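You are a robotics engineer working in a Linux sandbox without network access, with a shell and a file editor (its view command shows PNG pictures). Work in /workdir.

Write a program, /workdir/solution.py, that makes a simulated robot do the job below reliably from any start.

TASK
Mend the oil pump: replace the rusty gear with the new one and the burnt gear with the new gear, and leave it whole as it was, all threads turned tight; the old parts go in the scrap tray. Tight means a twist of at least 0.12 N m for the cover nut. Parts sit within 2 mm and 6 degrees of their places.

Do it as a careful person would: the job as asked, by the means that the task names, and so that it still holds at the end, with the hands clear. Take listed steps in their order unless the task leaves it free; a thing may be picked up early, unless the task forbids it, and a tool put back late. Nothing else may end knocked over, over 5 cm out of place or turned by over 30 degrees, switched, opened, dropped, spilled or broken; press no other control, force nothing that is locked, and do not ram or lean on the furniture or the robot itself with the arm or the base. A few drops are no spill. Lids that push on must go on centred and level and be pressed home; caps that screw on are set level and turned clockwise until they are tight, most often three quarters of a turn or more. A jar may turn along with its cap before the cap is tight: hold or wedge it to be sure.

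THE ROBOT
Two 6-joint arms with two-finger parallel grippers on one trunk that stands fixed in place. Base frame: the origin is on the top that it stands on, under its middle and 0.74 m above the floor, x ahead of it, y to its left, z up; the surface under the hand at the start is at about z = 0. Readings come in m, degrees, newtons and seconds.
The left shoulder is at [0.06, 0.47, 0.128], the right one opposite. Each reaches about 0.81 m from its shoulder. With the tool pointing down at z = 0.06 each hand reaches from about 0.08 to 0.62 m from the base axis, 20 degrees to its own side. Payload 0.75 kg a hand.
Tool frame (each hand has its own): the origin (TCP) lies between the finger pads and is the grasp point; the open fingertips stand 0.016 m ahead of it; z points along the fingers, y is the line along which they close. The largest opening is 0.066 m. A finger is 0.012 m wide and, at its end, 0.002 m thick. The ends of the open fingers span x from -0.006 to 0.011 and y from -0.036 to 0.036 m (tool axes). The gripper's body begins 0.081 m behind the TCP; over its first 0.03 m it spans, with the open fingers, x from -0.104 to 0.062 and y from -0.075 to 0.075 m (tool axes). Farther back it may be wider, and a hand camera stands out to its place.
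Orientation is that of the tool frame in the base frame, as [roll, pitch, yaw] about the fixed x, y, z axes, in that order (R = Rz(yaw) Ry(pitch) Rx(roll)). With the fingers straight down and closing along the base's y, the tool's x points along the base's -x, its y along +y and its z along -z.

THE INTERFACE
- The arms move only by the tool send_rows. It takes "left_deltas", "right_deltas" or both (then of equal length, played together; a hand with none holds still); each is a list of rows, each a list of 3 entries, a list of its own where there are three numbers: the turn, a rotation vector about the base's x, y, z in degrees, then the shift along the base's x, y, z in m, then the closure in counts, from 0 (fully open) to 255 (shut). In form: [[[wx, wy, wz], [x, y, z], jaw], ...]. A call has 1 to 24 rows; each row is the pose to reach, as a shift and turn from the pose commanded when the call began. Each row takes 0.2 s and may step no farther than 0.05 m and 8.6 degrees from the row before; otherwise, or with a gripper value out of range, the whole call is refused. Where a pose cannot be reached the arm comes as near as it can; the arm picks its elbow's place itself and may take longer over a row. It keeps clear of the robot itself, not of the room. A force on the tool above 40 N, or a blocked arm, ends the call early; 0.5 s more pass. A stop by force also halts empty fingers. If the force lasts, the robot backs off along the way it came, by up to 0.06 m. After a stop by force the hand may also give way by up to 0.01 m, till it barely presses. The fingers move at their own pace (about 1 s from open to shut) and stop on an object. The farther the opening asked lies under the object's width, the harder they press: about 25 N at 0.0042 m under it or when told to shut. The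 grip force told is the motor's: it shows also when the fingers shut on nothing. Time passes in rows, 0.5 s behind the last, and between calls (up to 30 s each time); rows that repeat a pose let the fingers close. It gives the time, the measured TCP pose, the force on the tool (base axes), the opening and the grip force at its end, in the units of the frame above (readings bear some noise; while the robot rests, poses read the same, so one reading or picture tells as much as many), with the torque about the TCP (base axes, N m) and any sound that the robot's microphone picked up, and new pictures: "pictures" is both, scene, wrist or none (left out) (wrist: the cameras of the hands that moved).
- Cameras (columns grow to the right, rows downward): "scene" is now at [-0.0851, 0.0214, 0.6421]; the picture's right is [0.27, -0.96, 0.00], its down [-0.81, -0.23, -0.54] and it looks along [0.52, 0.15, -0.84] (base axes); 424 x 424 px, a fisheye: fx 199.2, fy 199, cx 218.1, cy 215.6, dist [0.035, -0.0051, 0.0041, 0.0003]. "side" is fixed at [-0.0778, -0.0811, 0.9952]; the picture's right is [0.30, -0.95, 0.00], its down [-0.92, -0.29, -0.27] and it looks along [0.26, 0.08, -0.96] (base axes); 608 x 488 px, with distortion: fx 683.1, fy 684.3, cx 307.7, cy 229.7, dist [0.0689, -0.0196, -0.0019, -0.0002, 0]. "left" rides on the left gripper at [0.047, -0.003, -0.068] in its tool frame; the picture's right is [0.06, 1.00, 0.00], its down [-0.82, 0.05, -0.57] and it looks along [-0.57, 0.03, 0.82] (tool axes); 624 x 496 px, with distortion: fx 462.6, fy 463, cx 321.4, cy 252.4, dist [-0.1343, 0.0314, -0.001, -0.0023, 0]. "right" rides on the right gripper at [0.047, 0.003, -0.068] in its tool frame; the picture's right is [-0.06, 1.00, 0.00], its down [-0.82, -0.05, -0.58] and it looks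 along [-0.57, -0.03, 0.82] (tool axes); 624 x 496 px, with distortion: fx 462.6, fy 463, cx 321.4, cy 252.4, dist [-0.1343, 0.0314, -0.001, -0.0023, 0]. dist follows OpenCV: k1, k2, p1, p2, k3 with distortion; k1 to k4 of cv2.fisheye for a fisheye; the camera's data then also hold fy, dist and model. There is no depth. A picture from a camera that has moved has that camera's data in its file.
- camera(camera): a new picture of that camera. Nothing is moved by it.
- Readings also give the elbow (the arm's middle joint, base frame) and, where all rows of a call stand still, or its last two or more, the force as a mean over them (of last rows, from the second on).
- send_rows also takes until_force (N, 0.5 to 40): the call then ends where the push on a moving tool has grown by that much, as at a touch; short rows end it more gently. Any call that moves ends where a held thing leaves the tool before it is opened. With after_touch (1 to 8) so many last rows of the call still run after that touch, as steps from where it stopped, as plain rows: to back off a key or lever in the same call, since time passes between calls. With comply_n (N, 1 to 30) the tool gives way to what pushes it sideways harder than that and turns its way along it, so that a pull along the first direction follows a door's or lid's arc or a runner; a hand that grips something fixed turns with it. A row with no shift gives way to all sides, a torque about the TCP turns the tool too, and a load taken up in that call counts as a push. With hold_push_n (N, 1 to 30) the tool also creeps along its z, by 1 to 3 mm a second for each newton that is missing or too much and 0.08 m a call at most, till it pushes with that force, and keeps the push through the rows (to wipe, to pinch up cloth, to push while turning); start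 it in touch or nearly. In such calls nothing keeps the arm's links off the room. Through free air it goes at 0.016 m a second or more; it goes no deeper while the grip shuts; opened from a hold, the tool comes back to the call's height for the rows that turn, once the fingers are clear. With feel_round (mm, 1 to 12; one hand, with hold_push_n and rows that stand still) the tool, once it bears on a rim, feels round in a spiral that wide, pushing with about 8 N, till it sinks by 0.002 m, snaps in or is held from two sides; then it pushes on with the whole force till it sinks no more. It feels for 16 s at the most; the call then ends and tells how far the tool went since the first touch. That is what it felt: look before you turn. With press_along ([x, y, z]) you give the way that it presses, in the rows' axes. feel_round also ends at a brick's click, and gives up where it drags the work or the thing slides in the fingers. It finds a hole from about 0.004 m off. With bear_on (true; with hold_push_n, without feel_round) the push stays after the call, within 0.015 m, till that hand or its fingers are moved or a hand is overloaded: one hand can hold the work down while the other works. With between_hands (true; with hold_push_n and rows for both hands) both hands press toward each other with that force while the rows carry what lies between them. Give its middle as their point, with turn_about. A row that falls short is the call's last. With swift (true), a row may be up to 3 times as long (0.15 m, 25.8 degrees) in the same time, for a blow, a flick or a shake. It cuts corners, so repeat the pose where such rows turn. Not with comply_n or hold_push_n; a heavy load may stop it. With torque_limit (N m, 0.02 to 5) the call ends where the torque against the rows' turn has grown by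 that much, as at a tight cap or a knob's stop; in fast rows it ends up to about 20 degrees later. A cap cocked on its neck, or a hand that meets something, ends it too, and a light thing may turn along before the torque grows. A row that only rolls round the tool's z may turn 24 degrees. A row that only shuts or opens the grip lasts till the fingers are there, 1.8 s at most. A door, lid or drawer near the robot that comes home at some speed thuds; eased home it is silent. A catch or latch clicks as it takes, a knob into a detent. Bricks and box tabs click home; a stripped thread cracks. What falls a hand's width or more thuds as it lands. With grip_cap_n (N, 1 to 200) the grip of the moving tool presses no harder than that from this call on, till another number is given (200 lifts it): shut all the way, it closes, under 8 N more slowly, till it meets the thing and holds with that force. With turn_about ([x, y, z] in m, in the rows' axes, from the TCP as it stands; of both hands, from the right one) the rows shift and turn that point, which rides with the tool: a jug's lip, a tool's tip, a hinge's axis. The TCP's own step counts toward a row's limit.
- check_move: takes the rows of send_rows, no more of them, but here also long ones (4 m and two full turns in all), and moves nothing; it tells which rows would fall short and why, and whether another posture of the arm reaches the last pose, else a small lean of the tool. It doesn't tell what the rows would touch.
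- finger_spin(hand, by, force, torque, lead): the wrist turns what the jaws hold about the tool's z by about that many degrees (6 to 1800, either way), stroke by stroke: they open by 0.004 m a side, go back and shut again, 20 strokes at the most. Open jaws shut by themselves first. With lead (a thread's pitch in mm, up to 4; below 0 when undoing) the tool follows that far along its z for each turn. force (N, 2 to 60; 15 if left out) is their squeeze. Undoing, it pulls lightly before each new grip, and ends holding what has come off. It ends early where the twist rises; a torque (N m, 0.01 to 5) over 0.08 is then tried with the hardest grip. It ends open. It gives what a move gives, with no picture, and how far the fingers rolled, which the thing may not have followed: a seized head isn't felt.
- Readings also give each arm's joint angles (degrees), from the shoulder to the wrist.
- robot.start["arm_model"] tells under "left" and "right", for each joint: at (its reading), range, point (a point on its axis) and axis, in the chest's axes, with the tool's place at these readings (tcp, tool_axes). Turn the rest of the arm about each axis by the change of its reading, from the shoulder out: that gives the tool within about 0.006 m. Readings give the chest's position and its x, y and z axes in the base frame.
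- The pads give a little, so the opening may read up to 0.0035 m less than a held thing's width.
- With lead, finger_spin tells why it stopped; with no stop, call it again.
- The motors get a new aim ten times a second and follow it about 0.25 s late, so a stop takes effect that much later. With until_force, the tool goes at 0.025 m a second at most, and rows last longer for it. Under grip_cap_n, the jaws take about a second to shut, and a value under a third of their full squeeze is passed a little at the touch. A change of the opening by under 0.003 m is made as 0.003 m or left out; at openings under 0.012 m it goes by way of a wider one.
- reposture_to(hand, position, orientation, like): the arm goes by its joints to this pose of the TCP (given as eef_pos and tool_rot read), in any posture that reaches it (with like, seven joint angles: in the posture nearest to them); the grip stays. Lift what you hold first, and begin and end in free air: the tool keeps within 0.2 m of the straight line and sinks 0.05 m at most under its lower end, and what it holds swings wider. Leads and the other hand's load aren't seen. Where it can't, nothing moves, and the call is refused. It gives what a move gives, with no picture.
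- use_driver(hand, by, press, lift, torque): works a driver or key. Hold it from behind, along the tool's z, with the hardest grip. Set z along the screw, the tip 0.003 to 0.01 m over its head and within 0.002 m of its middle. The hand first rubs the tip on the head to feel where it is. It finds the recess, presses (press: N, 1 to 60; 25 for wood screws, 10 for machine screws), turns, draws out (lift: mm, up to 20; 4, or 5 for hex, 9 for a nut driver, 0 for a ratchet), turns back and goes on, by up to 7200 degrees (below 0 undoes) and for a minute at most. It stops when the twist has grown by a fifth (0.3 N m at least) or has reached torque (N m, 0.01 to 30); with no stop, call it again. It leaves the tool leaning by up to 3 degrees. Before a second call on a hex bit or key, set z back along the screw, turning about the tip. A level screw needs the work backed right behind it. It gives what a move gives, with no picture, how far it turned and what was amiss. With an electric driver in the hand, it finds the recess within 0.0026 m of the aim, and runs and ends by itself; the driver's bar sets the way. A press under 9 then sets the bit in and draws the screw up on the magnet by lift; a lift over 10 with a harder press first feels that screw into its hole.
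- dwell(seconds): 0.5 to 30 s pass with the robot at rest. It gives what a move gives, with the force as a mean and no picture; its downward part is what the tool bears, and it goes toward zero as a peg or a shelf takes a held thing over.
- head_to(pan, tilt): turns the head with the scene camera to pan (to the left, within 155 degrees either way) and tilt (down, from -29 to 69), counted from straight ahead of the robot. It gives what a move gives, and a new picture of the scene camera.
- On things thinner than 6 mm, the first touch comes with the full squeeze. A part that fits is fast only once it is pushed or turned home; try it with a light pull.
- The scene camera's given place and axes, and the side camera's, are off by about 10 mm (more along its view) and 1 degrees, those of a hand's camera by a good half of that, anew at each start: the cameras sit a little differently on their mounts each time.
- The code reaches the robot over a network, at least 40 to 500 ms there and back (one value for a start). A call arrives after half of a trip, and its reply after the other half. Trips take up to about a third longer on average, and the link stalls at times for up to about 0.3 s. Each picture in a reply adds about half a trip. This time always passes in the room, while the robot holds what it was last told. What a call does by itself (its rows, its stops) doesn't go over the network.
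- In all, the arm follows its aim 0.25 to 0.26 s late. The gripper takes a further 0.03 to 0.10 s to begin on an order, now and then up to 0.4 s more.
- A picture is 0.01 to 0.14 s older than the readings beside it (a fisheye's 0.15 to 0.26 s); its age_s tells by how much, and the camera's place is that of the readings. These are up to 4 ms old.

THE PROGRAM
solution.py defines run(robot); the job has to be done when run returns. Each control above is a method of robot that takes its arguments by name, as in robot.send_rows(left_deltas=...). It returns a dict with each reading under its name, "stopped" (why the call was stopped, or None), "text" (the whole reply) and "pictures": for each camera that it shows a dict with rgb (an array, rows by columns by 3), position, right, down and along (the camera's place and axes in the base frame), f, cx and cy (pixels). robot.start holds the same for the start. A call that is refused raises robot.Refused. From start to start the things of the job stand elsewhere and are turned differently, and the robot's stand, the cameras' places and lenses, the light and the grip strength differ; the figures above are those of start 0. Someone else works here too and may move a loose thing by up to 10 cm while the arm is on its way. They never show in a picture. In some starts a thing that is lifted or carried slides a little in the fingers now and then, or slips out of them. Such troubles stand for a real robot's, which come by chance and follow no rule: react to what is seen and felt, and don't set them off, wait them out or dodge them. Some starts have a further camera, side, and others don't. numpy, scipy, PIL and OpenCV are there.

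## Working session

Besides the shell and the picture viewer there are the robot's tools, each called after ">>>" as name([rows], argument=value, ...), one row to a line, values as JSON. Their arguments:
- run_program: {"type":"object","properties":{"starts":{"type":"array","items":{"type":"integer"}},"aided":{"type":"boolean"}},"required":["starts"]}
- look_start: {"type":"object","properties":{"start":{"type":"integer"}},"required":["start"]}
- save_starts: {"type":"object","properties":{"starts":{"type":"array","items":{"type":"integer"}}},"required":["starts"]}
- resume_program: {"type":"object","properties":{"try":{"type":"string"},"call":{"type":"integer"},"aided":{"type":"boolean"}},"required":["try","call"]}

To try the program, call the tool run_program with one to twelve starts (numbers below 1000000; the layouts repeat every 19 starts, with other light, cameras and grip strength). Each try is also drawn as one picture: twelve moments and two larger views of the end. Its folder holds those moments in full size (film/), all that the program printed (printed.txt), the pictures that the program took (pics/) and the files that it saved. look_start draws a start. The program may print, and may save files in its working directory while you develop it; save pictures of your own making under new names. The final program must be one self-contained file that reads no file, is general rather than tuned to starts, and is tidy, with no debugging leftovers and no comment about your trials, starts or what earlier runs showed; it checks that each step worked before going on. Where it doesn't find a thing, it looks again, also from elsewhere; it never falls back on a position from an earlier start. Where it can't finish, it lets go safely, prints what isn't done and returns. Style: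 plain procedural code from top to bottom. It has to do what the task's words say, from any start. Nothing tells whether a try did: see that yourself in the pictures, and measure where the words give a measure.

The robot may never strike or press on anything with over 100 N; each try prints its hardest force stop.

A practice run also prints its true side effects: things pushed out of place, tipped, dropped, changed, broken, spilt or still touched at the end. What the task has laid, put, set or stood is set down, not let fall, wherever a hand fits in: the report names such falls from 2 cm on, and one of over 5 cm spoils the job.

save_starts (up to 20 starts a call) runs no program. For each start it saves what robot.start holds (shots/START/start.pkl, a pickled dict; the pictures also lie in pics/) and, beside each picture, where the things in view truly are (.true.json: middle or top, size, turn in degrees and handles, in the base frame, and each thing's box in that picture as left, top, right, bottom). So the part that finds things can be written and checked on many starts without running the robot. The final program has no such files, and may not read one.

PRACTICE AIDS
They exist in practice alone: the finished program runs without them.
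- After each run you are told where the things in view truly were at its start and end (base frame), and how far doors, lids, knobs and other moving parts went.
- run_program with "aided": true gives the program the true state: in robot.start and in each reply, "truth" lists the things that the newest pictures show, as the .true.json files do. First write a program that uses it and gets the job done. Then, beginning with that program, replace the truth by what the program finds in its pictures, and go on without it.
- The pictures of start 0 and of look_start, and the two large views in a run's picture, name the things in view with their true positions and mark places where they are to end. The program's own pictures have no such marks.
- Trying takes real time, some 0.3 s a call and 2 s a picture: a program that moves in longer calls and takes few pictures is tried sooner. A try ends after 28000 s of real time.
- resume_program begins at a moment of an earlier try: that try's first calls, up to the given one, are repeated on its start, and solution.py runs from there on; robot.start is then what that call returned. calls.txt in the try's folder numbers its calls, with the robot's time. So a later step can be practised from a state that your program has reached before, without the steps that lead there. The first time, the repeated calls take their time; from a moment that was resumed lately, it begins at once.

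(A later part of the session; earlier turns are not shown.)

```bash
cd /workdir && cat src/10_base.py src/20_arm.py
```

```text
"""Mends the oil pump with the right arm, guided by its hand camera."""
import heapq
import itertools

import cv2
import numpy as np
from scipy.optimize import least_squares
from scipy.sparse.csgraph import dijkstra
from scipy.spatial import ConvexHull
from scipy.spatial.transform import Rotation

MM = 0.001
DEG = np.pi / 180
X, Y, Z = np.eye(3)
DOWN = np.diag([-1.0, 1.0, -1.0])


class Stuck(Exception):
    """A step that could not be done."""


# ---------------------------------------------------------------- poses

def unit(v):
    return v / np.maximum(np.linalg.norm(v, axis=-1, keepdims=True), 1e-12)


def turn(vector):
    return cv2.Rodrigues(np.asarray(vector, float))[0]


def turn_of(matrix):
    return Rotation.from_matrix(matrix).as_rotvec()


def pose(position=(0, 0, 0), axes=np.eye(3)):
    result = np.eye(4)
    result[:3, :3], result[:3, 3] = axes, position
    return result


def flat_pose(x, y, z=0.0, yaw=0.0):
    return pose((x, y, z), turn(yaw * Z))


def inverse(frame):
    return pose(-frame[:3, :3].T @ frame[:3, 3], frame[:3, :3].T)


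def apply(frame, points):
    return np.asarray(points) @ frame[:3, :3].T + frame[:3, 3]


def nudged(frame, change):
    """The frame shifted by change[:3] and turned about its own origin by change[3:]."""
    return pose(frame[:3, 3] + change[:3], turn(change[3:]) @ frame[:3, :3])


def shifted(frame, shift):
    return pose(frame[:3, 3] + shift, frame[:3, :3])


def difference(frame, origin):
    return np.r_[frame[:3, 3] - origin[:3, 3], turn_of(frame[:3, :3] @ origin[:3, :3].T)]


def yaw_of(frame):
    return np.arctan2(frame[1, 0], frame[0, 0])


def tilt_of(frame):
    return np.arccos(np.clip(frame[2, 2], -1, 1))


def wrap(angle, period=2 * np.pi):
    return (angle + period / 2) % period - period / 2


def hand_pose(position, yaw, lean=0.0):
    """Fingers down; the camera looks toward yaw, and lean swings the fingers that way."""
    return pose(position, turn(yaw * Z) @ turn(-lean * Y) @ DOWN)


def hand_yaw(tool):
    return np.arctan2(-tool[0, 1], tool[1, 1])


def heading(yaw):
    return np.array([np.cos(yaw), np.sin(yaw), 0.0])


# ---------------------------------------------------------------- the arm

JOINTS = [0, 1, 3, 4, 5, 6]
BAND = np.array([0.18, 0.85, 0.45, 0.40, 0.45, 0.28]) * DEG     # how far a joint may trail its aim
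DRAG = np.array([0.12, 0.65, 0.30, 0.25, 0.30, 0.18]) * DEG     # how far it trails after a long move
DRAG_AT_ONCE = np.array([0.08, 0.60, 0.10, 0.0, 0.0, 0.05]) * DEG   # and after a very short one
LEAST = np.array([0.04, 0.08, 0.10, 0.15, 0.15, 0.20]) * DEG    # the least correction worth trying
SAG = np.array([0.0, -1.0, -0.45, 0.0, 0.0, 0.0]) * DEG         # command minus reading, at rest
FULL_GAP = 66 * MM
TIP, WRIST = 16 * MM, 204 * MM                                  # ahead of and behind the TCP


def make_arm(robot, hand):
    start = robot.start
    model, chest = start["arm_model"][hand], np.array(start["chest position"])
    arm = dict(robot=robot, hand=hand, asked=FULL_GAP, rest=SAG, offsets=np.zeros(6), rise=0.0, load=NO_LOAD, adrift=False,
               room=robot_solids(), mat=np.ones(3), pump_sights=[], finger_sights=[],
               zero=np.radians(model["at"])[JOINTS], limits=np.radians(model["range"])[JOINTS],
               points=np.array(model["point"])[JOINTS] + chest, axes=unit(np.array(model["axis"])[JOINTS]),
               tool=pose(model["tcp"] + chest, Rotation.from_matrix(np.transpose(model["tool_axes"])).as_matrix()))
    take_reading(arm, start)
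    arm["aim"] = arm["q"] + SAG
    arm["mount"] = arm["told_mount"] = inverse(read_pose(arm)) @ camera_pose(start["pictures"][hand])
    return arm


def camera_pose(picture):
    axes = np.transpose([picture["right"], picture["down"], picture["along"]])
    return pose(picture["position"], Rotation.from_matrix(axes).as_matrix())


def read_pose(arm):
    reply, hand = arm["reply"], arm["hand"]
    return pose(reply[hand + "_eef_pos"], Rotation.from_euler("xyz", reply[hand + "_tool_rot"], True).as_matrix())


def take_reading(arm, reply):
    arm["reply"] = reply
    arm["q"] = solve(arm, read_pose(arm), np.radians(reply[arm["hand"] + "_joint angles"])[JOINTS])
    arm["gap"] = reply[arm["hand"] + "_finger_gap"]


def chain(arm, q):
    """The tool's pose at these joint angles, and its Jacobian."""
    frame, axes, points = np.eye(4), [], []
    for axis, point, angle in zip(arm["axes"], arm["points"], q - arm["zero"]):
        axes.append(frame[:3, :3] @ axis)
        points.append(apply(frame, point))
        step = turn(axis * angle)
        frame = frame @ pose(point - step @ point, step)
    frame = frame @ arm["tool"]
    return frame, np.vstack([np.cross(axes, frame[:3, 3] - points).T, np.transpose(axes)])


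def solve(arm, goal, q):
    for _ in range(60):
        frame, jacobian = chain(arm, q)
        miss = difference(goal, frame)
        if np.abs(miss).max() < 1e-6:
            break
        step = np.linalg.solve(jacobian.T @ jacobian + 1e-6 * np.eye(6), jacobian.T @ miss)
        q = q + step * min(1.0, 0.3 / max(np.abs(step).max(), 1e-9))
    return q


def tool_at(arm, q=None):
    """Where the tool truly is at these joint readings."""
    return shifted(chain(arm, (arm["q"] if q is None else q) + arm["offsets"])[0], arm["rise"] * Z)


def joints_near(arm, goal, q):
    return solve(arm, shifted(goal, -arm["rise"] * Z), q + arm["offsets"]) - arm["offsets"]


def within_limits(arm, q):
    return (q > arm["limits"][:, 0] + 4 * DEG).all() and (q < arm["limits"][:, 1] - 4 * DEG).all() and q[4] > 18 * DEG


def joints_for(arm, goal):
    """The right arm's joint readings, elbow up and wrist bent, at a pose of the tool; None if it is out of reach."""
    wrist = goal[:3, 3] - WRIST * goal[:3, 2]
    out = wrist - arm["points"][1]
    if not 0.16 < np.linalg.norm(out) < 0.598:
        return None
    bearing = np.arctan2(out[1], out[0])
    q = joints_near(arm, hand_pose(wrist - WRIST * Z, bearing), np.r_[bearing, 20 * DEG, 90 * DEG, 0, 70 * DEG, 0])
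    q = np.r_[(q + arm["offsets"])[:3], 0, 0, 0]
    straight, jacobian = chain(arm, q)
    axes = np.c_[jacobian[3:, 3:5], np.cross(jacobian[3:, 3], jacobian[3:, 4])]
    q[3:] = Rotation.from_matrix(axes.T @ goal[:3, :3] @ straight[:3, :3].T @ axes).as_euler("XYX")
    q = joints_near(arm, goal, q - arm["offsets"])
    reached = np.abs(difference(tool_at(arm, q), goal)).max() < 1e-4
    return q if reached and within_limits(arm, q) and abs(q[3]) < 110 * DEG else None


def rows_for(arm, aims, gaps):
    """The rows that lead from the present aim through these aims and openings."""
    origin, rows, swing = chain(arm, arm["aim"])[0], [], np.zeros(3)
    for aim, gap in zip(aims, gaps):
        change = difference(chain(arm, aim)[0], origin)
        swing = min(change[3:], change[3:] - 2 * np.pi * unit(change[3:]), key=lambda way: np.linalg.norm(way - swing))
        rows.append([np.degrees(swing).tolist(), change[:3].tolist(), round(255 * (1 - gap / FULL_GAP))])
    return {arm["hand"] + "_deltas": rows}


def send(arm, aims, gaps=None, **options):
    """Plays joint aims, each with its opening, with more rows between far ones; False if the arm stopped or fell short."""
    steps = []
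    for begin, end, gap in zip([arm["aim"], *aims], aims, gaps or [arm["asked"]] * len(aims)):
        change = difference(chain(arm, end)[0], chain(arm, begin)[0])
        limit = 22 * DEG if np.abs(end - begin)[:5].max() < 1e-9 else 7.5 * DEG
        count = int(max(np.linalg.norm(change[:3]) / 0.044, np.linalg.norm(change[3:]) / limit,
                        np.abs(end - begin).max() / 22 / DEG)) + 1
        steps += [(begin + (end - begin) * (k + 1) / count, min(gap, FULL_GAP)) for k in range(count)]
    for first in range(0, len(steps), 24):
        batch = steps[first:first + 24]
        take_reading(arm, arm["robot"].send_rows(**rows_for(arm, *zip(*batch)), **options))
        arm["aim"], arm["asked"] = batch[-1]
        if arm["reply"]["stopped"] or "out of reach" in arm["reply"]["text"]:
            arm["aim"], arm["adrift"] = arm["q"] if arm["reply"]["stopped"] else idle(arm), True
            trace("TEXT halted", arm["reply"]["text"][-200:])
            return False
    return True


def restate(arm, frame):
    """In free air, gives the robot a whole pose close by as its aim: rows only give changes, and a stop moves their origin."""
    take_reading(arm, arm["robot"].reposture_to(
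        hand=arm["hand"], position=frame[:3, 3].tolist(), like=arm["reply"][arm["hand"] + "_joint angles"],
        orientation=Rotation.from_matrix(frame[:3, :3]).as_euler("xyz", True).tolist()))
    arm["aim"], arm["adrift"], arm["rest"] = solve(arm, frame, arm["q"]), False, SAG


def move(arm, aims):
    """Plays aims in free air, and learns from the lag where the middle of each joint's dead band lies."""
    before = arm["q"]
    if not send(arm, aims):
        raise Stuck(arm["reply"]["stopped"] or "the arm fell short of a pose")
    lag, moved = arm["aim"] - arm["q"], arm["q"] - before
    if (np.abs(lag - arm["rest"]) > BAND + 0.7 * DEG).any(): trace("  LAG", (lag - arm["rest"]) / DEG, arm["reply"][arm["hand"] + "_ft_force"])
    rest = np.where(np.abs(moved) > 1.5 * DEG, 0.5 * (arm["rest"] + lag - np.sign(moved) * DRAG), arm["rest"])
    arm["rest"] = np.clip(np.clip(rest, lag - BAND, lag + BAND), SAG - 1.6 * DEG, SAG + 1.6 * DEG)


def idle(arm):
    """The aims in the middle of the joints' dead bands, at which the hand neither pushes nor creeps."""
    return arm["q"] + arm["rest"]


def slack(arm):
    return arm["aim"] - idle(arm)


def relax(arm):
    send(arm, [idle(arm)])


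def aim_for(arm, q):
    """The aim that takes the joints from where they are to q, across their dead bands."""
    miss = q - arm["q"]
    drag = np.sign(miss) * np.minimum(DRAG, DRAG_AT_ONCE + 0.25 * np.abs(miss))
    aim = q + arm["rest"] + drag
    aim = np.where((arm["aim"] - aim) * miss > 0, np.where(np.abs(slack(arm)) < 1.01 * BAND, arm["aim"] + miss, aim), aim)
    return np.where(np.abs(miss) > LEAST, aim, idle(arm))


def line(arm, begin, end):
    """Joint steps that take the TCP along a straight line."""
    start, goal = tool_at(arm, begin)[:3, 3], tool_at(arm, end)[:3, 3]
    count = int(max(np.linalg.norm(goal - start) / 0.03, np.abs(end - begin).max() / (6.5 * DEG))) + 1
    steps = []
    for share in np.arange(1, count + 1) / count:
        q = begin + share * (end - begin)
        on_line = joints_near(arm, pose(start + share * (goal - start), tool_at(arm, q)[:3, :3]), q)
        steps.append(on_line if np.abs(on_line - q).max() < 0.8 else q)
    return steps


def follow(arm, end):
    lag = aim_for(arm, end) - end
    move(arm, [q + lag for q in line(arm, arm["q"], end)])


def glide(arm, goal):
    """Moves the tool on a straight line through free air, to a pose not far off."""
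    end = joints_near(arm, goal, arm["q"])
    if np.abs(difference(tool_at(arm, end), goal)).max() > 1e-3:
        raise Stuck("a place is out of reach")
    follow(arm, end)


def miss_at(arm, goal, point):
    """How far a point of the tool's frame is from where it would be at the goal."""
    return apply(goal, point) - apply(tool_at(arm), point)


def settle(arm, goal, within=1.5 * MM, tries=6):
    """Brings the tool onto a pose close by in a few corrections of all joints."""
    q = joints_near(arm, goal, arm["q"])
    for _ in range(tries):
        if np.linalg.norm(miss_at(arm, goal, TIP * Z)) < within and np.abs(q - arm["q"]).max() < 0.3 * DEG + within / 0.3:
            break
        move(arm, [aim_for(arm, q)])


def go(arm, goal, within=1.5 * MM):
    glide(arm, goal)
    settle(arm, goal, within)


def pinpoint(arm, goal, point, within=0.45 * MM):
    """Trims the place of a point of the tool with the waist, the shoulder and the wrist.

    The wrist cannot make small steps, so it swings away and comes back from the same side each time."""
    trimmed, wrist = [0, 1, 4], None
    for attempt in range(30):
        miss = miss_at(arm, goal, point)
        if np.hypot(*miss[:2]) < within * (1 + attempt / 30) and abs(miss[2]) < 1 * MM:
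            relax(arm)
            miss = miss_at(arm, goal, point)
            if np.hypot(*miss[:2]) < within * (1.3 + attempt / 30):
                trace("pinpoint", attempt, miss * 1e3)
                return
        frame, jacobian = chain(arm, arm["q"] + arm["offsets"])
        levers = (jacobian[:3] + np.cross(jacobian[3:].T, frame[:3, :3] @ point).T)[:, trimmed]
        need = np.linalg.solve(levers, miss)
        worth = np.abs(need) * np.linalg.norm(levers, axis=0) > [0.55 * within, 0.8 * MM, 0.7 * within]
        aim = arm["aim"].copy()
        for joint, change in zip(trimmed[:2], need * worth):
            way = np.sign(change)
            aim[joint] += 0.8 * change + way * max(DRAG_AT_ONCE[joint] - way * slack(arm)[joint], 0)
        if worth[2]:
            wrist = arm["q"][4] + need[2] + arm["rest"][4] + DRAG[4] if wrist is None else wrist + 0.6 * need[2]
            aim[4] = wrist
        move(arm, [aim - 1.1 * DEG * np.eye(6)[4]] * (2 * int(worth[2])) + [aim])
    relax(arm)


def sink(arm, depth):
    """Lowers the tool with the shoulder alone, which leaves the other joints where they were trimmed."""
    angle = -depth / chain(arm, arm["q"] + arm["offsets"])[1][2, 1]
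    change = np.eye(6)[1] * (angle + np.sign(angle) * DRAG[1] - slack(arm)[1])
    send(arm, [arm["aim"] + 0.5 * change, arm["aim"] + change])


def dive(arm, goal, height, point):
    """Brings a point of the tool exactly onto its place at the goal: trimmed at this height, then lowered."""
    q = joints_near(arm, goal, arm["q"])
    q[1] += height / chain(arm, q + arm["offsets"])[1][2, 1]
    above = tool_at(arm, q)
    go(arm, shifted(above, 8 * MM * Z))
    settle(arm, above)
    pinpoint(arm, above, point)
    sink(arm, -miss_at(arm, goal, point)[2])


def lower(arm, goal, force=8):
    """Lowers the tool onto a pose in short steps until it bears on something; gives how far above the pose that was."""
    height = -miss_at(arm, goal, np.zeros(3))[2]
    for aimed in np.arange(height - 3 * MM, -24 * MM, -3 * MM):
        free = send(arm, [aim_for(arm, joints_near(arm, shifted(goal, aimed * Z), arm["q"]))])
        height = -miss_at(arm, goal, np.zeros(3))[2]
        trace("   lower", aimed * 1e3, miss_at(arm, goal, TIP * Z) * 1e3, arm["reply"]["right_ft_force"])
        if not free or push(arm) > force:
            break
    relax(arm)
    return height


def lift(arm, guided, height):
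    """Raises the tool straight up by a height, the guided part of it in short steps."""
    start = tool_at(arm)
    for rise in np.arange(4 * MM, guided, 4 * MM):
        move(arm, [aim_for(arm, joints_near(arm, shifted(start, rise * Z), arm["q"]))])
        if rise - (tool_at(arm)[2, 3] - start[2, 3]) > 14 * MM:
            relax(arm)
            raise Stuck("something holds the part down")
    glide(arm, shifted(start, height * Z))


def rolled(aim, angle):
    """An aim with the hand turned about its own axis, counter-clockwise as seen from behind it."""
    return aim - np.eye(6)[5] * angle


def push(arm):
    """The force with which the tool presses down, the joints' friction included."""
    return arm["reply"][arm["hand"] + "_ft_force"][2]


def twist(arm):
    """The torque against a clockwise turn of the hand about its own axis."""
    return -read_pose(arm)[:3, 2] @ arm["reply"][arm["hand"] + "_moment"]


def set_gap(arm, gap):
    """Lets the arm relax, then opens or shuts the fingers."""
    send(arm, [idle(arm)] * 4, [arm["asked"]] * 2 + [gap] * 2)
```

```bash
cd /workdir && cat src/30_vision.py src/40_shapes.py src/45_room.py
```

```text
# ---------------------------------------------------------------- pictures

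def project(view, points):
    """Pixels of points of the world."""
    local = apply(inverse(view["pose"]), points)
    k = view["dist"]
    if view["model"] == "fisheye":
        off = np.maximum(np.hypot(local[..., 0], local[..., 1]), 1e-9)
        angle = np.arctan2(off, local[..., 2])
        scale = angle * np.polyval([k[3], k[2], k[1], k[0], 1], angle ** 2) / off
        u, v = local[..., 0] * scale, local[..., 1] * scale
    else:
        depth = np.maximum(local[..., 2], 0.7 * np.hypot(local[..., 0], local[..., 1]) + 1e-6)
        x, y = local[..., 0] / depth, local[..., 1] / depth
        r = x * x + y * y
        scale = 1 + r * (k[0] + r * (k[1] + r * k[4]))
        u = x * scale + 2 * k[2] * x * y + k[3] * (r + 2 * x * x)
        v = y * scale + k[2] * (r + 2 * y * y) + 2 * k[3] * x * y
    return np.stack([view["f"] * u + view["cx"], view["fy"] * v + view["cy"]], -1)


def rays(view, pixels):
    matrix = np.array([[view["f"], 0, view["cx"]], [0, view["fy"], view["cy"]], [0, 0, 1.0]])
    undistort = cv2.fisheye.undistortPoints if view["model"] == "fisheye" else cv2.undistortPoints
    flat = undistort(np.array(pixels, float).reshape(-1, 1, 2), matrix, np.array(view["dist"], float)).reshape(-1, 2)
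    return np.c_[flat, np.ones(len(flat))] @ view["pose"][:3, :3].T


def on_level(view, pixels, height):
    """The points at this height that these pixels show."""
    ways, eye = rays(view, pixels), view["pose"][:3, 3]
    return eye + ways * ((height - eye[2]) / np.minimum(ways[:, 2:], -0.05))


def sample(image, pixels):
    pixels = np.asarray(pixels, np.float32)
    return cv2.remap(image, pixels[..., 0], pixels[..., 1], cv2.INTER_LINEAR, borderMode=cv2.BORDER_REPLICATE)


def make_view(picture, frame, mat=(1, 1, 1)):
    """A picture with its camera's pose and its layers; mat is the colour that the layer "warm" takes as neutral."""
    smooth = cv2.GaussianBlur(picture["rgb"].astype(np.float32), (0, 0), 0.7)
    red, green, blue = cv2.split(smooth)
    layers = dict(red=red, blue=blue, grey=(red + green + blue) / 3, white=smooth.min(2),
                  warm=red / np.float32(mat[0]) - blue / np.float32(mat[2]))
    return dict(picture, pose=frame, smooth=smooth, mat=np.float32(mat), layers=layers, hidden=np.zeros(red.shape, np.uint8))


def look(arm):
    """A picture of the hand camera, with its true pose and with the fingers masked."""
    send(arm, [arm["aim"]], pictures="wrist")
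    return place_view(arm, dict(arm["reply"]["pictures"][arm["hand"]], q=arm["q"], gap=arm["gap"]))


def place_view(arm, picture):
    tool = tool_at(arm, picture["q"])
    view = dict(make_view(picture, tool @ arm["mount"], arm["mat"]), tool=tool)
    for side in (-1, 1):
        tip, heel, inner, outer = finger_corners(view["gap"], side)
        bend = tip + 1.3 * (outer - tip)
        corners = project(view, apply(view["tool"], [bend, tip, heel, inner]))
        edge = corners[0, 0] + 700 * side
        low = corners[2] + 3 * (corners[3] - corners[2])
        outline = np.vstack([[edge, corners[0, 1] - 45], corners[:3], low, [edge, low[1]]]).astype(np.int32)
        cv2.fillPoly(view["hidden"], [outline], 1)
        cv2.polylines(view["hidden"], [outline], True, 1, 12)
    return view


def cover_up(view, mask, points, margin=4):
    """Adds the outline of a convex thing to a mask."""
    hull = cv2.convexHull(project(view, points).astype(np.int32))
    cv2.fillConvexPoly(mask, hull, 1)
    if margin:
        cv2.polylines(mask, [hull], True, 1, 2 * margin)
    return mask


def in_sight(view, points, mask):
    pixels = project(view, points)
    seen = ((pixels > 4) & (pixels < np.array(mask.shape[::-1]) - 5)).all(1)
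    column, row = pixels[seen].round().astype(int).T
    seen[seen] = mask[row, column] == 0
    return seen


# ---------------------------------------------------------------- fitting shapes to the edges in pictures
# A shape is a function of the eye's place in the thing's frame. It gives groups of edge points, each with its
# direction (the thing lies to the left), the layer that shows it, the sign of the step in that layer from
# outside to inside (0 for either) and the convex solids that may hide it.

def ring(centre, radius, height, count=24, phase=0.0):
    angles = phase + np.arange(count) * 2 * np.pi / count
    return np.c_[centre[0] + radius * np.cos(angles), centre[1] + radius * np.sin(angles), np.full(count, height)]


def box(centre, half_x, half_y, height):
    return np.array([[centre[0] + a * half_x, centre[1] + b * half_y, height]
                     for a, b in ((1, 1), (-1, 1), (-1, -1), (1, -1))])


def post(centre, radius, low, high):
    return np.vstack([ring(centre, radius, low, 12), ring(centre, radius, high, 12)])


def along(corners, spacing, closed=True):
    """Points and directions along the sides of a polygon."""
    points, ways = [], []
    for a, b in zip(corners if closed else corners[:-1], np.roll(corners, -1, 0)):
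        count = max(1, int(np.linalg.norm(b - a) / spacing))
        points.append(a + (0.05 + 0.9 * (np.arange(count)[:, None] + 0.5) / count) * (b - a))
        ways.append(np.tile(unit(b - a), (count, 1)))
    return np.vstack(points), np.vstack(ways)


def around(centre, radius, height, count=24):
    return ring(centre, radius, height, count), ring((0, 0), 1, 0, count, np.pi / 2)


def facing(edge, eye, sign, least=0.0):
    """The part of a level edge whose wall faces the eye (sign 1) or is turned from it (sign -1)."""
    points, ways = edge
    keep = sign * (np.cross(ways, Z) * unit(eye - points)).sum(1) > least
    return points[keep], ways[keep]


def edges(edge, layer, sign, behind=()):
    return dict(points=edge[0], ways=edge[1], layer=layer, sign=sign, behind=behind)


def edge_profiles(view, shape, frame, span):
    """For each visible edge point: the point, its pixel, its normal and the contrast across it at each offset."""
    offsets = np.arange(-span - 1, span + 1.01, 0.5)
    found, masks = [], {}
    for group in shape(apply(inverse(frame), view["pose"][:3, 3])):
        if id(group["behind"]) not in masks:
            mask = view["hidden"].copy()
            for corners in group["behind"]:
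                cover_up(view, mask, apply(frame, corners))
            masks[id(group["behind"])] = mask
        seen = in_sight(view, apply(frame, group["points"]), masks[id(group["behind"])])
        if not seen.any():
            continue
        points = group["points"][seen]
        pixels = project(view, apply(frame, points))
        ways = unit(project(view, apply(frame, points + 1e-4 * group["ways"][seen])) - pixels)
        normals = np.c_[-ways[:, 1], ways[:, 0]]
        spots = pixels[:, None] + offsets[None, :, None] * normals[:, None]
        values = sum(sample(view["layers"][group["layer"]], spots + k * ways[:, None]) for k in (-1.5, 0, 1.5)) / 3
        light = sample(view["layers"]["grey"], spots).mean(1, keepdims=True) + 15
        steps = (values[:, :-4] - values[:, 4:]) / light
        found.append((points, pixels, normals, steps * group["sign"] if group["sign"] else np.abs(steps)))
    if not found:
        return np.zeros((0, 3)), np.zeros((0, 2)), np.zeros((0, 2)), np.zeros((0, len(offsets) - 4))
    return [np.concatenate(part) for part in zip(*found)]


def edge_matches(view, shape, frame, span):
    """Edge points, the pixels where the picture shows them, their normals, and how many were looked for."""
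    points, pixels, normals, steps = edge_profiles(view, shape, frame, span)
    offsets = np.arange(-span, span + 0.01, 0.5)[1:-1]
    middle = steps[:, 1:-1]
    crests = (middle >= steps[:, :-2]) & (middle > steps[:, 2:]) & (middle > 0.04)
    scores = np.where(crests, np.abs(middle) ** 0.7 * np.exp(-0.8 * (offsets / span) ** 2), 0)
    keep = np.flatnonzero(scores.max(1, initial=0) > 0)
    best = scores[keep].argmax(1)
    a, b, c = (steps[keep, best + k] for k in range(3))
    shift = offsets[best] + 0.25 * (a - c) / np.minimum(a - 2 * b + c, -1e-6)
    return points[keep], pixels[keep] + shift[:, None] * normals[keep], normals[keep], len(points)


def slide(view, shape, frame, span):
    """The shift across the line of sight, of up to span pixels, that best lays the shape on the picture."""
    points, _, normals, steps = edge_profiles(view, shape, frame, span)
    if len(points) < 8:
        return np.zeros(3)
    steps = cv2.dilate(np.clip(steps, 0, 0.25).astype(np.float32), np.ones((1, 7)))
    steps = cv2.blur(steps, (5, 1))
    grid = np.mgrid[-span:span + 1, -span:span + 1].reshape(2, -1).T
    grid = grid[np.hypot(*grid.T) <= span]
    columns = np.clip((2 * (grid @ normals.T + span)).round().astype(int), 0, steps.shape[1] - 1)
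    best = grid[steps[np.arange(len(points)), columns].sum(1).argmax()]
    depth = apply(inverse(view["pose"]) @ frame, points)[:, 2].mean()
    return view["pose"][:3, :2] @ best * depth / view["f"]


def fit(views, shape, guess, spread, spans=(8, 5, 3, 3), start=None, glow=1e-3):
    """The pose of a thing from its edges. spread: how far off the guess may be, in the thing's own axes;
    glow: by how many pixels the picture may show its outline grown or shrunk.

    Gives the pose, the share and number of edge points that it explains, and the fit's information matrix."""
    frame, grown = guess if start is None else start, 0.0
    spread = np.maximum(np.r_[spread, glow], 1e-6)
    share, count, information = 0.0, 0, np.zeros((7, 7))
    for span in spans:
        matches = [edge_matches(view, shape, frame, span) for view in views]
        if sum(len(found[0]) for found in matches) < 6:
            return dict(pose=frame, share=0.0, count=0, information=np.zeros((6, 6)))

        def misses(trial):
            return grown + np.concatenate([((project(view, apply(trial, points)) - pixels) * normals).sum(1)
                                           for view, (points, pixels, normals, _) in zip(views, matches)])

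        for _ in range(4):
            miss = misses(frame)
            slopes = np.transpose([misses(frame @ nudged(np.eye(4), 1e-6 * d)) - miss for d in np.eye(6)]) / 1e-6
            slopes = np.c_[slopes, np.ones(len(miss))]
            weights = 1 / (1 + (miss / max(span / 4, 1.0)) ** 2) ** 2
            information = slopes.T @ (slopes * weights[:, None])
            strayed = np.r_[difference(inverse(guess) @ frame, np.eye(4)), grown]
            step = np.linalg.solve(information + np.diag(spread ** -2), slopes.T @ (weights * miss) + strayed / spread ** 2)
            frame, grown = frame @ nudged(np.eye(4), -step[:6]), grown - step[6]
        count = int((np.abs(misses(frame)) < 1.2).sum())
        share = count / sum(found[3] for found in matches)
    return dict(pose=frame, share=share, count=count, information=information[:6, :6], grown=grown)


# ---------------------------------------------------------------- the shapes of the things
# The pump's frame stands on the bench under the middle of its plate, with x toward the single stud.

STUDS = np.array([[-30, 47], [-30, -47], [42, 0]]) * MM
PLATE_TOP = 9.6 * MM
COVER_FOOT, COVER_TOP, BOSS_TOP = 48 * MM, 56 * MM, 73 * MM
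NUT_HEIGHT, NUT_CORNER, NUT_FLANGE, NUT_BORE = 13 * MM, 8.03 * MM, 8.7 * MM, 4.27 * MM
COVER_HOLE, STUD_TOP = 4.8 * MM, 65 * MM
GEAR_UNDER, GEAR_FACE, GEAR_TOP, GEAR_TIP, SHAFT, TOOTH = 12 * MM, 32 * MM, 52 * MM, 21 * MM, 6 * MM, 36 * DEG
GEAR_FOOT, GEAR_APART = 16 * MM, 36.4 * MM
BOLTS = [((57.9, 72.9), -39), ((57.9, -72.9), -1), ((-57.9, 72.9), 1), ((-57.9, -72.9), -19)]
HALF_OUTLINE = np.array([[49.6, 7.1], [20.6, 38.4], [11.2, 44.6], [-27.6, 57.1], [-37.4, 54.4], [-40.8, 47]]) * MM
OUTLINE = np.c_[np.vstack([HALF_OUTLINE, HALF_OUTLINE[::-1] * [1, -1]]), np.zeros(12)]
PORTS = np.vstack([box((-46 * MM, 0), 8 * MM, 12 * MM, z) for z in (15 * MM, 40 * MM)])
LEAFLET_FACE = np.array([[0, 210, 0], [0, -210, 0], [124, -210, 265], [124, 210, 265]]) * MM
LEAFLET = np.vstack([LEAFLET_FACE, LEAFLET_FACE[:2] + 193 * MM * X])


def finger_corners(gap, side):
    """In the tool's frame: both corners of a fingertip, a point on its inner edge and one on its outer edge."""
    corners = np.array([[8.8, 0.0, 16.17], [-1.42, -0.14, 15.83], [-18.16, 4.6, -30], [13.6, 13.35, -10]]) * MM
    return (corners + gap / 2 * Y) * [1, side, 1]


def finger_shape(gap):
    groups = []
    for side in (-1, 1):
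        tip, heel, inner, outer = finger_corners(gap, side)
        points, ways = along(np.array([outer, tip, heel, inner]), 1.5 * MM, closed=False)
        groups.append(edges((points, side * ways), "grey", -1))
    return lambda eye: groups


def plate_edges(eye):
    behind = [np.vstack([1.04 * OUTLINE + z * Z for z in (PLATE_TOP, COVER_TOP)]), PORTS,
              np.vstack([post(stud, NUT_FLANGE, COVER_TOP, BOSS_TOP) for stud in STUDS])]
    groups = [edges(facing(along(box((0, 0), 69.57 * MM, 84.57 * MM, PLATE_TOP), 5 * MM), eye, -1), "blue", -1, behind),
              edges(along(box((-61.96 * MM, 0), 5.68 * MM, 30.16 * MM, PLATE_TOP), 3 * MM), "red", 1, behind)]
    for centre, phase in BOLTS:
        head = ring(np.array(centre) * MM, 7.13 * MM, 14.83 * MM, 6, phase * DEG)
        groups.append(edges(along(head, 2.3 * MM), "red", 1, behind))
    return groups


def cover_edges(eye):
    behind = [post(stud, NUT_FLANGE, COVER_TOP, COVER_TOP + NUT_HEIGHT) for stud in STUDS]
    behind.append(np.vstack([box((0, 0), 12 * MM, 30 * MM, z) for z in (COVER_TOP, BOSS_TOP)]))
    return [edges(facing(along(OUTLINE + COVER_TOP * Z, 3.5 * MM), eye, -1, 0.1), "red", 1, behind)]


def closed_pump_shape(eye):
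    bores = [edges(around(stud, NUT_BORE, COVER_TOP + NUT_HEIGHT, 16), "grey", -1) for stud in STUDS]
    return plate_edges(eye) + cover_edges(eye) + bores


def cover_shape(eye):
    """The cover alone, with its frame in the middle of its underside."""
    top = (COVER_TOP - COVER_FOOT) * Z
    behind = [np.vstack([box((0, 0), 12 * MM, 30 * MM, z - COVER_FOOT) for z in (COVER_TOP, BOSS_TOP)])]
    holes = [edges(around(stud, COVER_HOLE, top[2], 20), "red", -1, behind) for stud in STUDS]
    return holes + [edges(facing(along(OUTLINE + top, 2.5 * MM), eye, -1, 0.1), "red", 1, behind)]


def nut_shape(eye):
    """A nut, with its frame under its flange and x toward a corner."""
    corners = ring((0, 0), NUT_CORNER, NUT_HEIGHT, 6)
    return [edges(around((0, 0), NUT_BORE, NUT_HEIGHT, 24), "warm", -1),
            edges(facing(along(corners, 1 * MM), eye, -1, 0.03), "warm", 1),
            edges(facing(along(corners, 1 * MM), eye, 1, 0.03), "red", 0),
            edges(facing(around((0, 0), NUT_FLANGE, 0, 48), eye, 1, 0.1), "warm", 1)]


def gear_outline(height):
    flank = np.array([[13.35, -2.1], [16.2, -2.6], [18.3, -2.35], [21.1, -0.95]]) * MM
    tooth = np.c_[np.vstack([flank, flank[::-1] * [1, -1]]), np.full(8, height)]
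    return np.vstack([tooth @ turn(k * TOOTH * Z).T for k in range(10)])


def gear_shape(eye):
    """A gear, with its frame under the short end of its shaft and x along a tooth."""
    return [edges(along(gear_outline(GEAR_FACE), 1.3 * MM), "red", 0, [post((0, 0), SHAFT - 0.5 * MM, GEAR_FACE, GEAR_TOP)]),
            edges(around((0, 0), SHAFT - 1.15 * MM, GEAR_TOP, 20), "grey", 0)]


def leaflet_shape(eye):
    """The leaflet, with its frame in the middle of its front foot and x toward its back."""
    return [edges(along(LEAFLET_FACE, 12 * MM), "white", 1)]


# ---------------------------------------------------------------- keeping clear of things
# The arm is a set of balls (x, y, z, radius); the room is a dict of convex solids.
# The robot's own guard keeps the arm's foot out of the guard balls, which ride on the commanded pose.

HAND_BALLS = np.array([[-2, -43, -105, 32], [-2, 0, -105, 34], [-2, 43, -105, 32], [-81, 0, -115, 32], [-48, 0, -118, 18],
                       [50, 0, -80, 14], [-5, 0, -160, 32], [0, 0, -204, 32]]) * MM
FINGER_BALLS = np.array([[1, 1, 13, 3], [6.5, 1, 13, 3], [-2, 5, 2, 5], [7, 5, 2, 5], [1, 7, -10, 11], [0, 12, -25, 16],
                         [0, 19, -45, 22], [2, 20, -65, 24]]) * MM
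SHOULDER = np.array([0.06, -0.47, 0.0])
GUARD_BALLS = np.array([[-2.5, 33, -11, 134], [-2.5, -33, -11, 134], [27, 53, -38, 117], [27, -53, -38, 117]]) * MM
NO_LOAD = np.zeros((0, 4))
ROOMY, HOVER, MOST_LEAN = 10 * MM, 40 * MM, 45 * DEG


def solid(points, margin):
    return dict(points=points, planes=np.unique(ConvexHull(points).equations.round(5), axis=0), margin=margin)


def outside(thing, points):
    """How far points lie outside a solid, at the least."""
    return (points @ thing["planes"][:, :3].T + thing["planes"][:, 3]).max(-1)


def robot_solids():
    return {"pole foot": solid(post((0, 0), 54 * MM, 0, 60 * MM), 6 * MM),
            "pole collar": solid(post((0, 0), 35 * MM, 0, 100 * MM), 6 * MM),
            "pole": solid(np.vstack([ring((-0.005, 0), 20 * MM, 0.08, 12), ring((-0.06, 0), 30 * MM, 0.55, 12)]), 10 * MM),
            "base plate": solid(post(SHOULDER, 107 * MM, 0, 12 * MM), 3 * MM),
            "base": solid(post(SHOULDER, 67 * MM, 0, 78 * MM), 5 * MM),
            "shoulder": solid(post(SHOULDER, 52 * MM, 0, 190 * MM), 8 * MM),
            "left base": solid(post(SHOULDER * [1, -1, 1], 107 * MM, 0, 190 * MM), 5 * MM)}


def clearances(arm, q, gap, load, ignore=()):
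    """How much room the arm and a load have at these joint readings: above the bench and beyond each solid's margin."""
    tool, changes = tool_at(arm, q), q + arm["offsets"] - arm["zero"]
    fingers = FINGER_BALLS + [0, gap / 2, 0, 0]
    hand = np.vstack([fingers, fingers * [1, -1, 1, 1], HAND_BALLS, load])
    upper_arm = turn(arm["axes"][0] * changes[0]) @ turn(arm["axes"][1] * changes[1]) @ (arm["points"][2] - arm["points"][1])
    forearm = np.linspace(arm["points"][1] + upper_arm, apply(tool, -WRIST * Z), 7)
    centres, radii = np.r_[apply(tool, hand[:, :3]), forearm], np.r_[hand[:, 3], np.full(7, 32 * MM)]
    guards = apply(chain(arm, q + SAG)[0], GUARD_BALLS[:, :3]) - SHOULDER - 19 * MM * Z
    found = [(centres[:, 2] - radii).min(), 0.4 * (np.linalg.norm(guards, axis=1) - GUARD_BALLS[:, 3]).min()]
    found += [(outside(thing, centres) - radii).min() - thing["margin"] for name, thing in arm["room"].items() if name not in ignore]
    return np.array(found)


def clearance(arm, q):
    return clearances(arm, q, arm["gap"], arm["load"]).min()


def room_at(arm, goal):
    """The clearance at a pose of the tool; far below zero where that is out of reach."""
    q = joints_for(arm, goal)
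    return -1.0 if q is None else clearance(arm, q)


def crowding(arm, goal, gap, ignore):
    """A cost of a pose and of the way down to it, which grows with near things, an awkward wrist and a straight elbow."""
    cost = 0.0
    for height in (0, HOVER / 2, HOVER):
        q = joints_for(arm, shifted(goal, height * Z))
        room = -np.ones(1) if q is None else clearances(arm, q, gap, NO_LOAD, ignore)
        if room.min() < 0:
            return np.inf
        cost += np.square(np.maximum(1 - room / (25 * MM), 0)).sum()
        cost += 0.1 * q[3] ** 2 + 0.02 * q[5] ** 2 + max(40 * DEG - q[4], 0) + 8 * max(46 * DEG - q[2], 0)
    return cost


def ranked(arm, options, gap, ignore):
    """Of pairs of a pose and its cost, the poses that have room, in the order of cost and crowding together."""
    queue = sorted((cost, index, False) for index, (_, cost) in enumerate(options))
    while queue and queue[0][0] < np.inf:
        cost, index, complete = heapq.heappop(queue)
        if complete:
            yield options[index][0]
        else:
            heapq.heappush(queue, (cost + crowding(arm, options[index][0], gap, ignore), index, True))


def polar_pose(bearing, reach, height, swivel=0.0, lean=0.0):
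    return hand_pose(SHOULDER + reach * heading(bearing * DEG) + height * Z, (bearing + swivel) * DEG, lean * DEG)


def route(arm, goal):
    """The joint readings at the corners of a free way to the goal; None if there is none."""
    begin, end, start = arm["q"], joints_for(arm, goal), tool_at(arm)
    if end is None:
        return None
    need = min(ROOMY, clearance(arm, begin) - 1 * MM, clearance(arm, end) - 1 * MM)

    def free(a, b):
        return all(within_limits(arm, q) and clearance(arm, q) >= need for q in line(arm, a, b))

    if free(begin, end):
        return [end]
    stops = [polar_pose(bearing, reach, height) for bearing in (0, 30, 55, 80) for reach in (0.2, 0.32) for height in (0.16, 0.24)]
    for here, there in ((start, goal), (goal, start)):
        for height in (0.03, 0.07, 0.13):
            place = here[:3, 3] + height * Z
            stops += [pose(place, here[:3, :3]), pose(place, there[:3, :3]), hand_pose(place, hand_yaw(here))]
    corners = [q for q in (joints_for(arm, stop) for stop in stops) if q is not None and clearance(arm, q) >= need]
    corners = np.array([begin, end, *corners])
    costs = np.linalg.norm((corners[:, None] - corners[None]) * [1, 1, 1, 0.5, 0.5, 0.25], axis=2) + 0.15
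    checked = set()
    while True:
        before = dijkstra(costs, indices=1, return_predecessors=True)[1]
        if before[0] < 0:
            return None
        way = [0]
        while way[-1] != 1:
            way.append(before[way[-1]])
        for a, b in zip(way, way[1:]):
            if (a, b) not in checked and not free(corners[a], corners[b]):
                costs[a, b] = costs[b, a] = np.inf
                break
            checked.add((a, b))
        else:
            return list(corners[way[1:]])


def permitted(arm, corners):
    """Whether the robot's own guard lets the arm pass along these corners."""
    way = np.vstack([line(arm, a, b) for a, b in zip([arm["q"], *corners], corners)])
    way = way[np.unique(np.linspace(0, len(way) - 1, 24).round().astype(int))]
    text = arm["robot"].check_move(**rows_for(arm, way + arm["rest"], [arm["asked"]] * len(way)))["text"]
    if "every row" not in text: trace("CHECK", text[:200])
    return "robot's body" not in text


def try_travel(arm, goal, beyond=None):
    """Moves the tool to a pose round all that is in the way; False, and no move, if it can't get there or on to beyond."""
    corners = route(arm, goal) if room_at(arm, goal) >= 0 else None
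    if corners is None or not permitted(arm, corners if beyond is None else [*corners, joints_near(arm, beyond, corners[-1])]):
        return False
    for q in corners:
        follow(arm, q)
    if arm["adrift"]:
        restate(arm, chain(arm, arm["aim"])[0])
    return True


def travel(arm, goal):
    if not try_travel(arm, goal):
        raise Stuck("there is no free way for the arm")


def approach(arm, options, gap, height, ignore=()):
    """Takes the tool to a height above the best of these poses that it can get to; gives that pose, or None."""
    for goal in itertools.islice(ranked(arm, options, gap, ignore), 20):
        if try_travel(arm, shifted(goal, height * Z), shifted(goal, 3 * MM * unit(SHOULDER - goal[:3, 3]))):
            return goal
    return None
```

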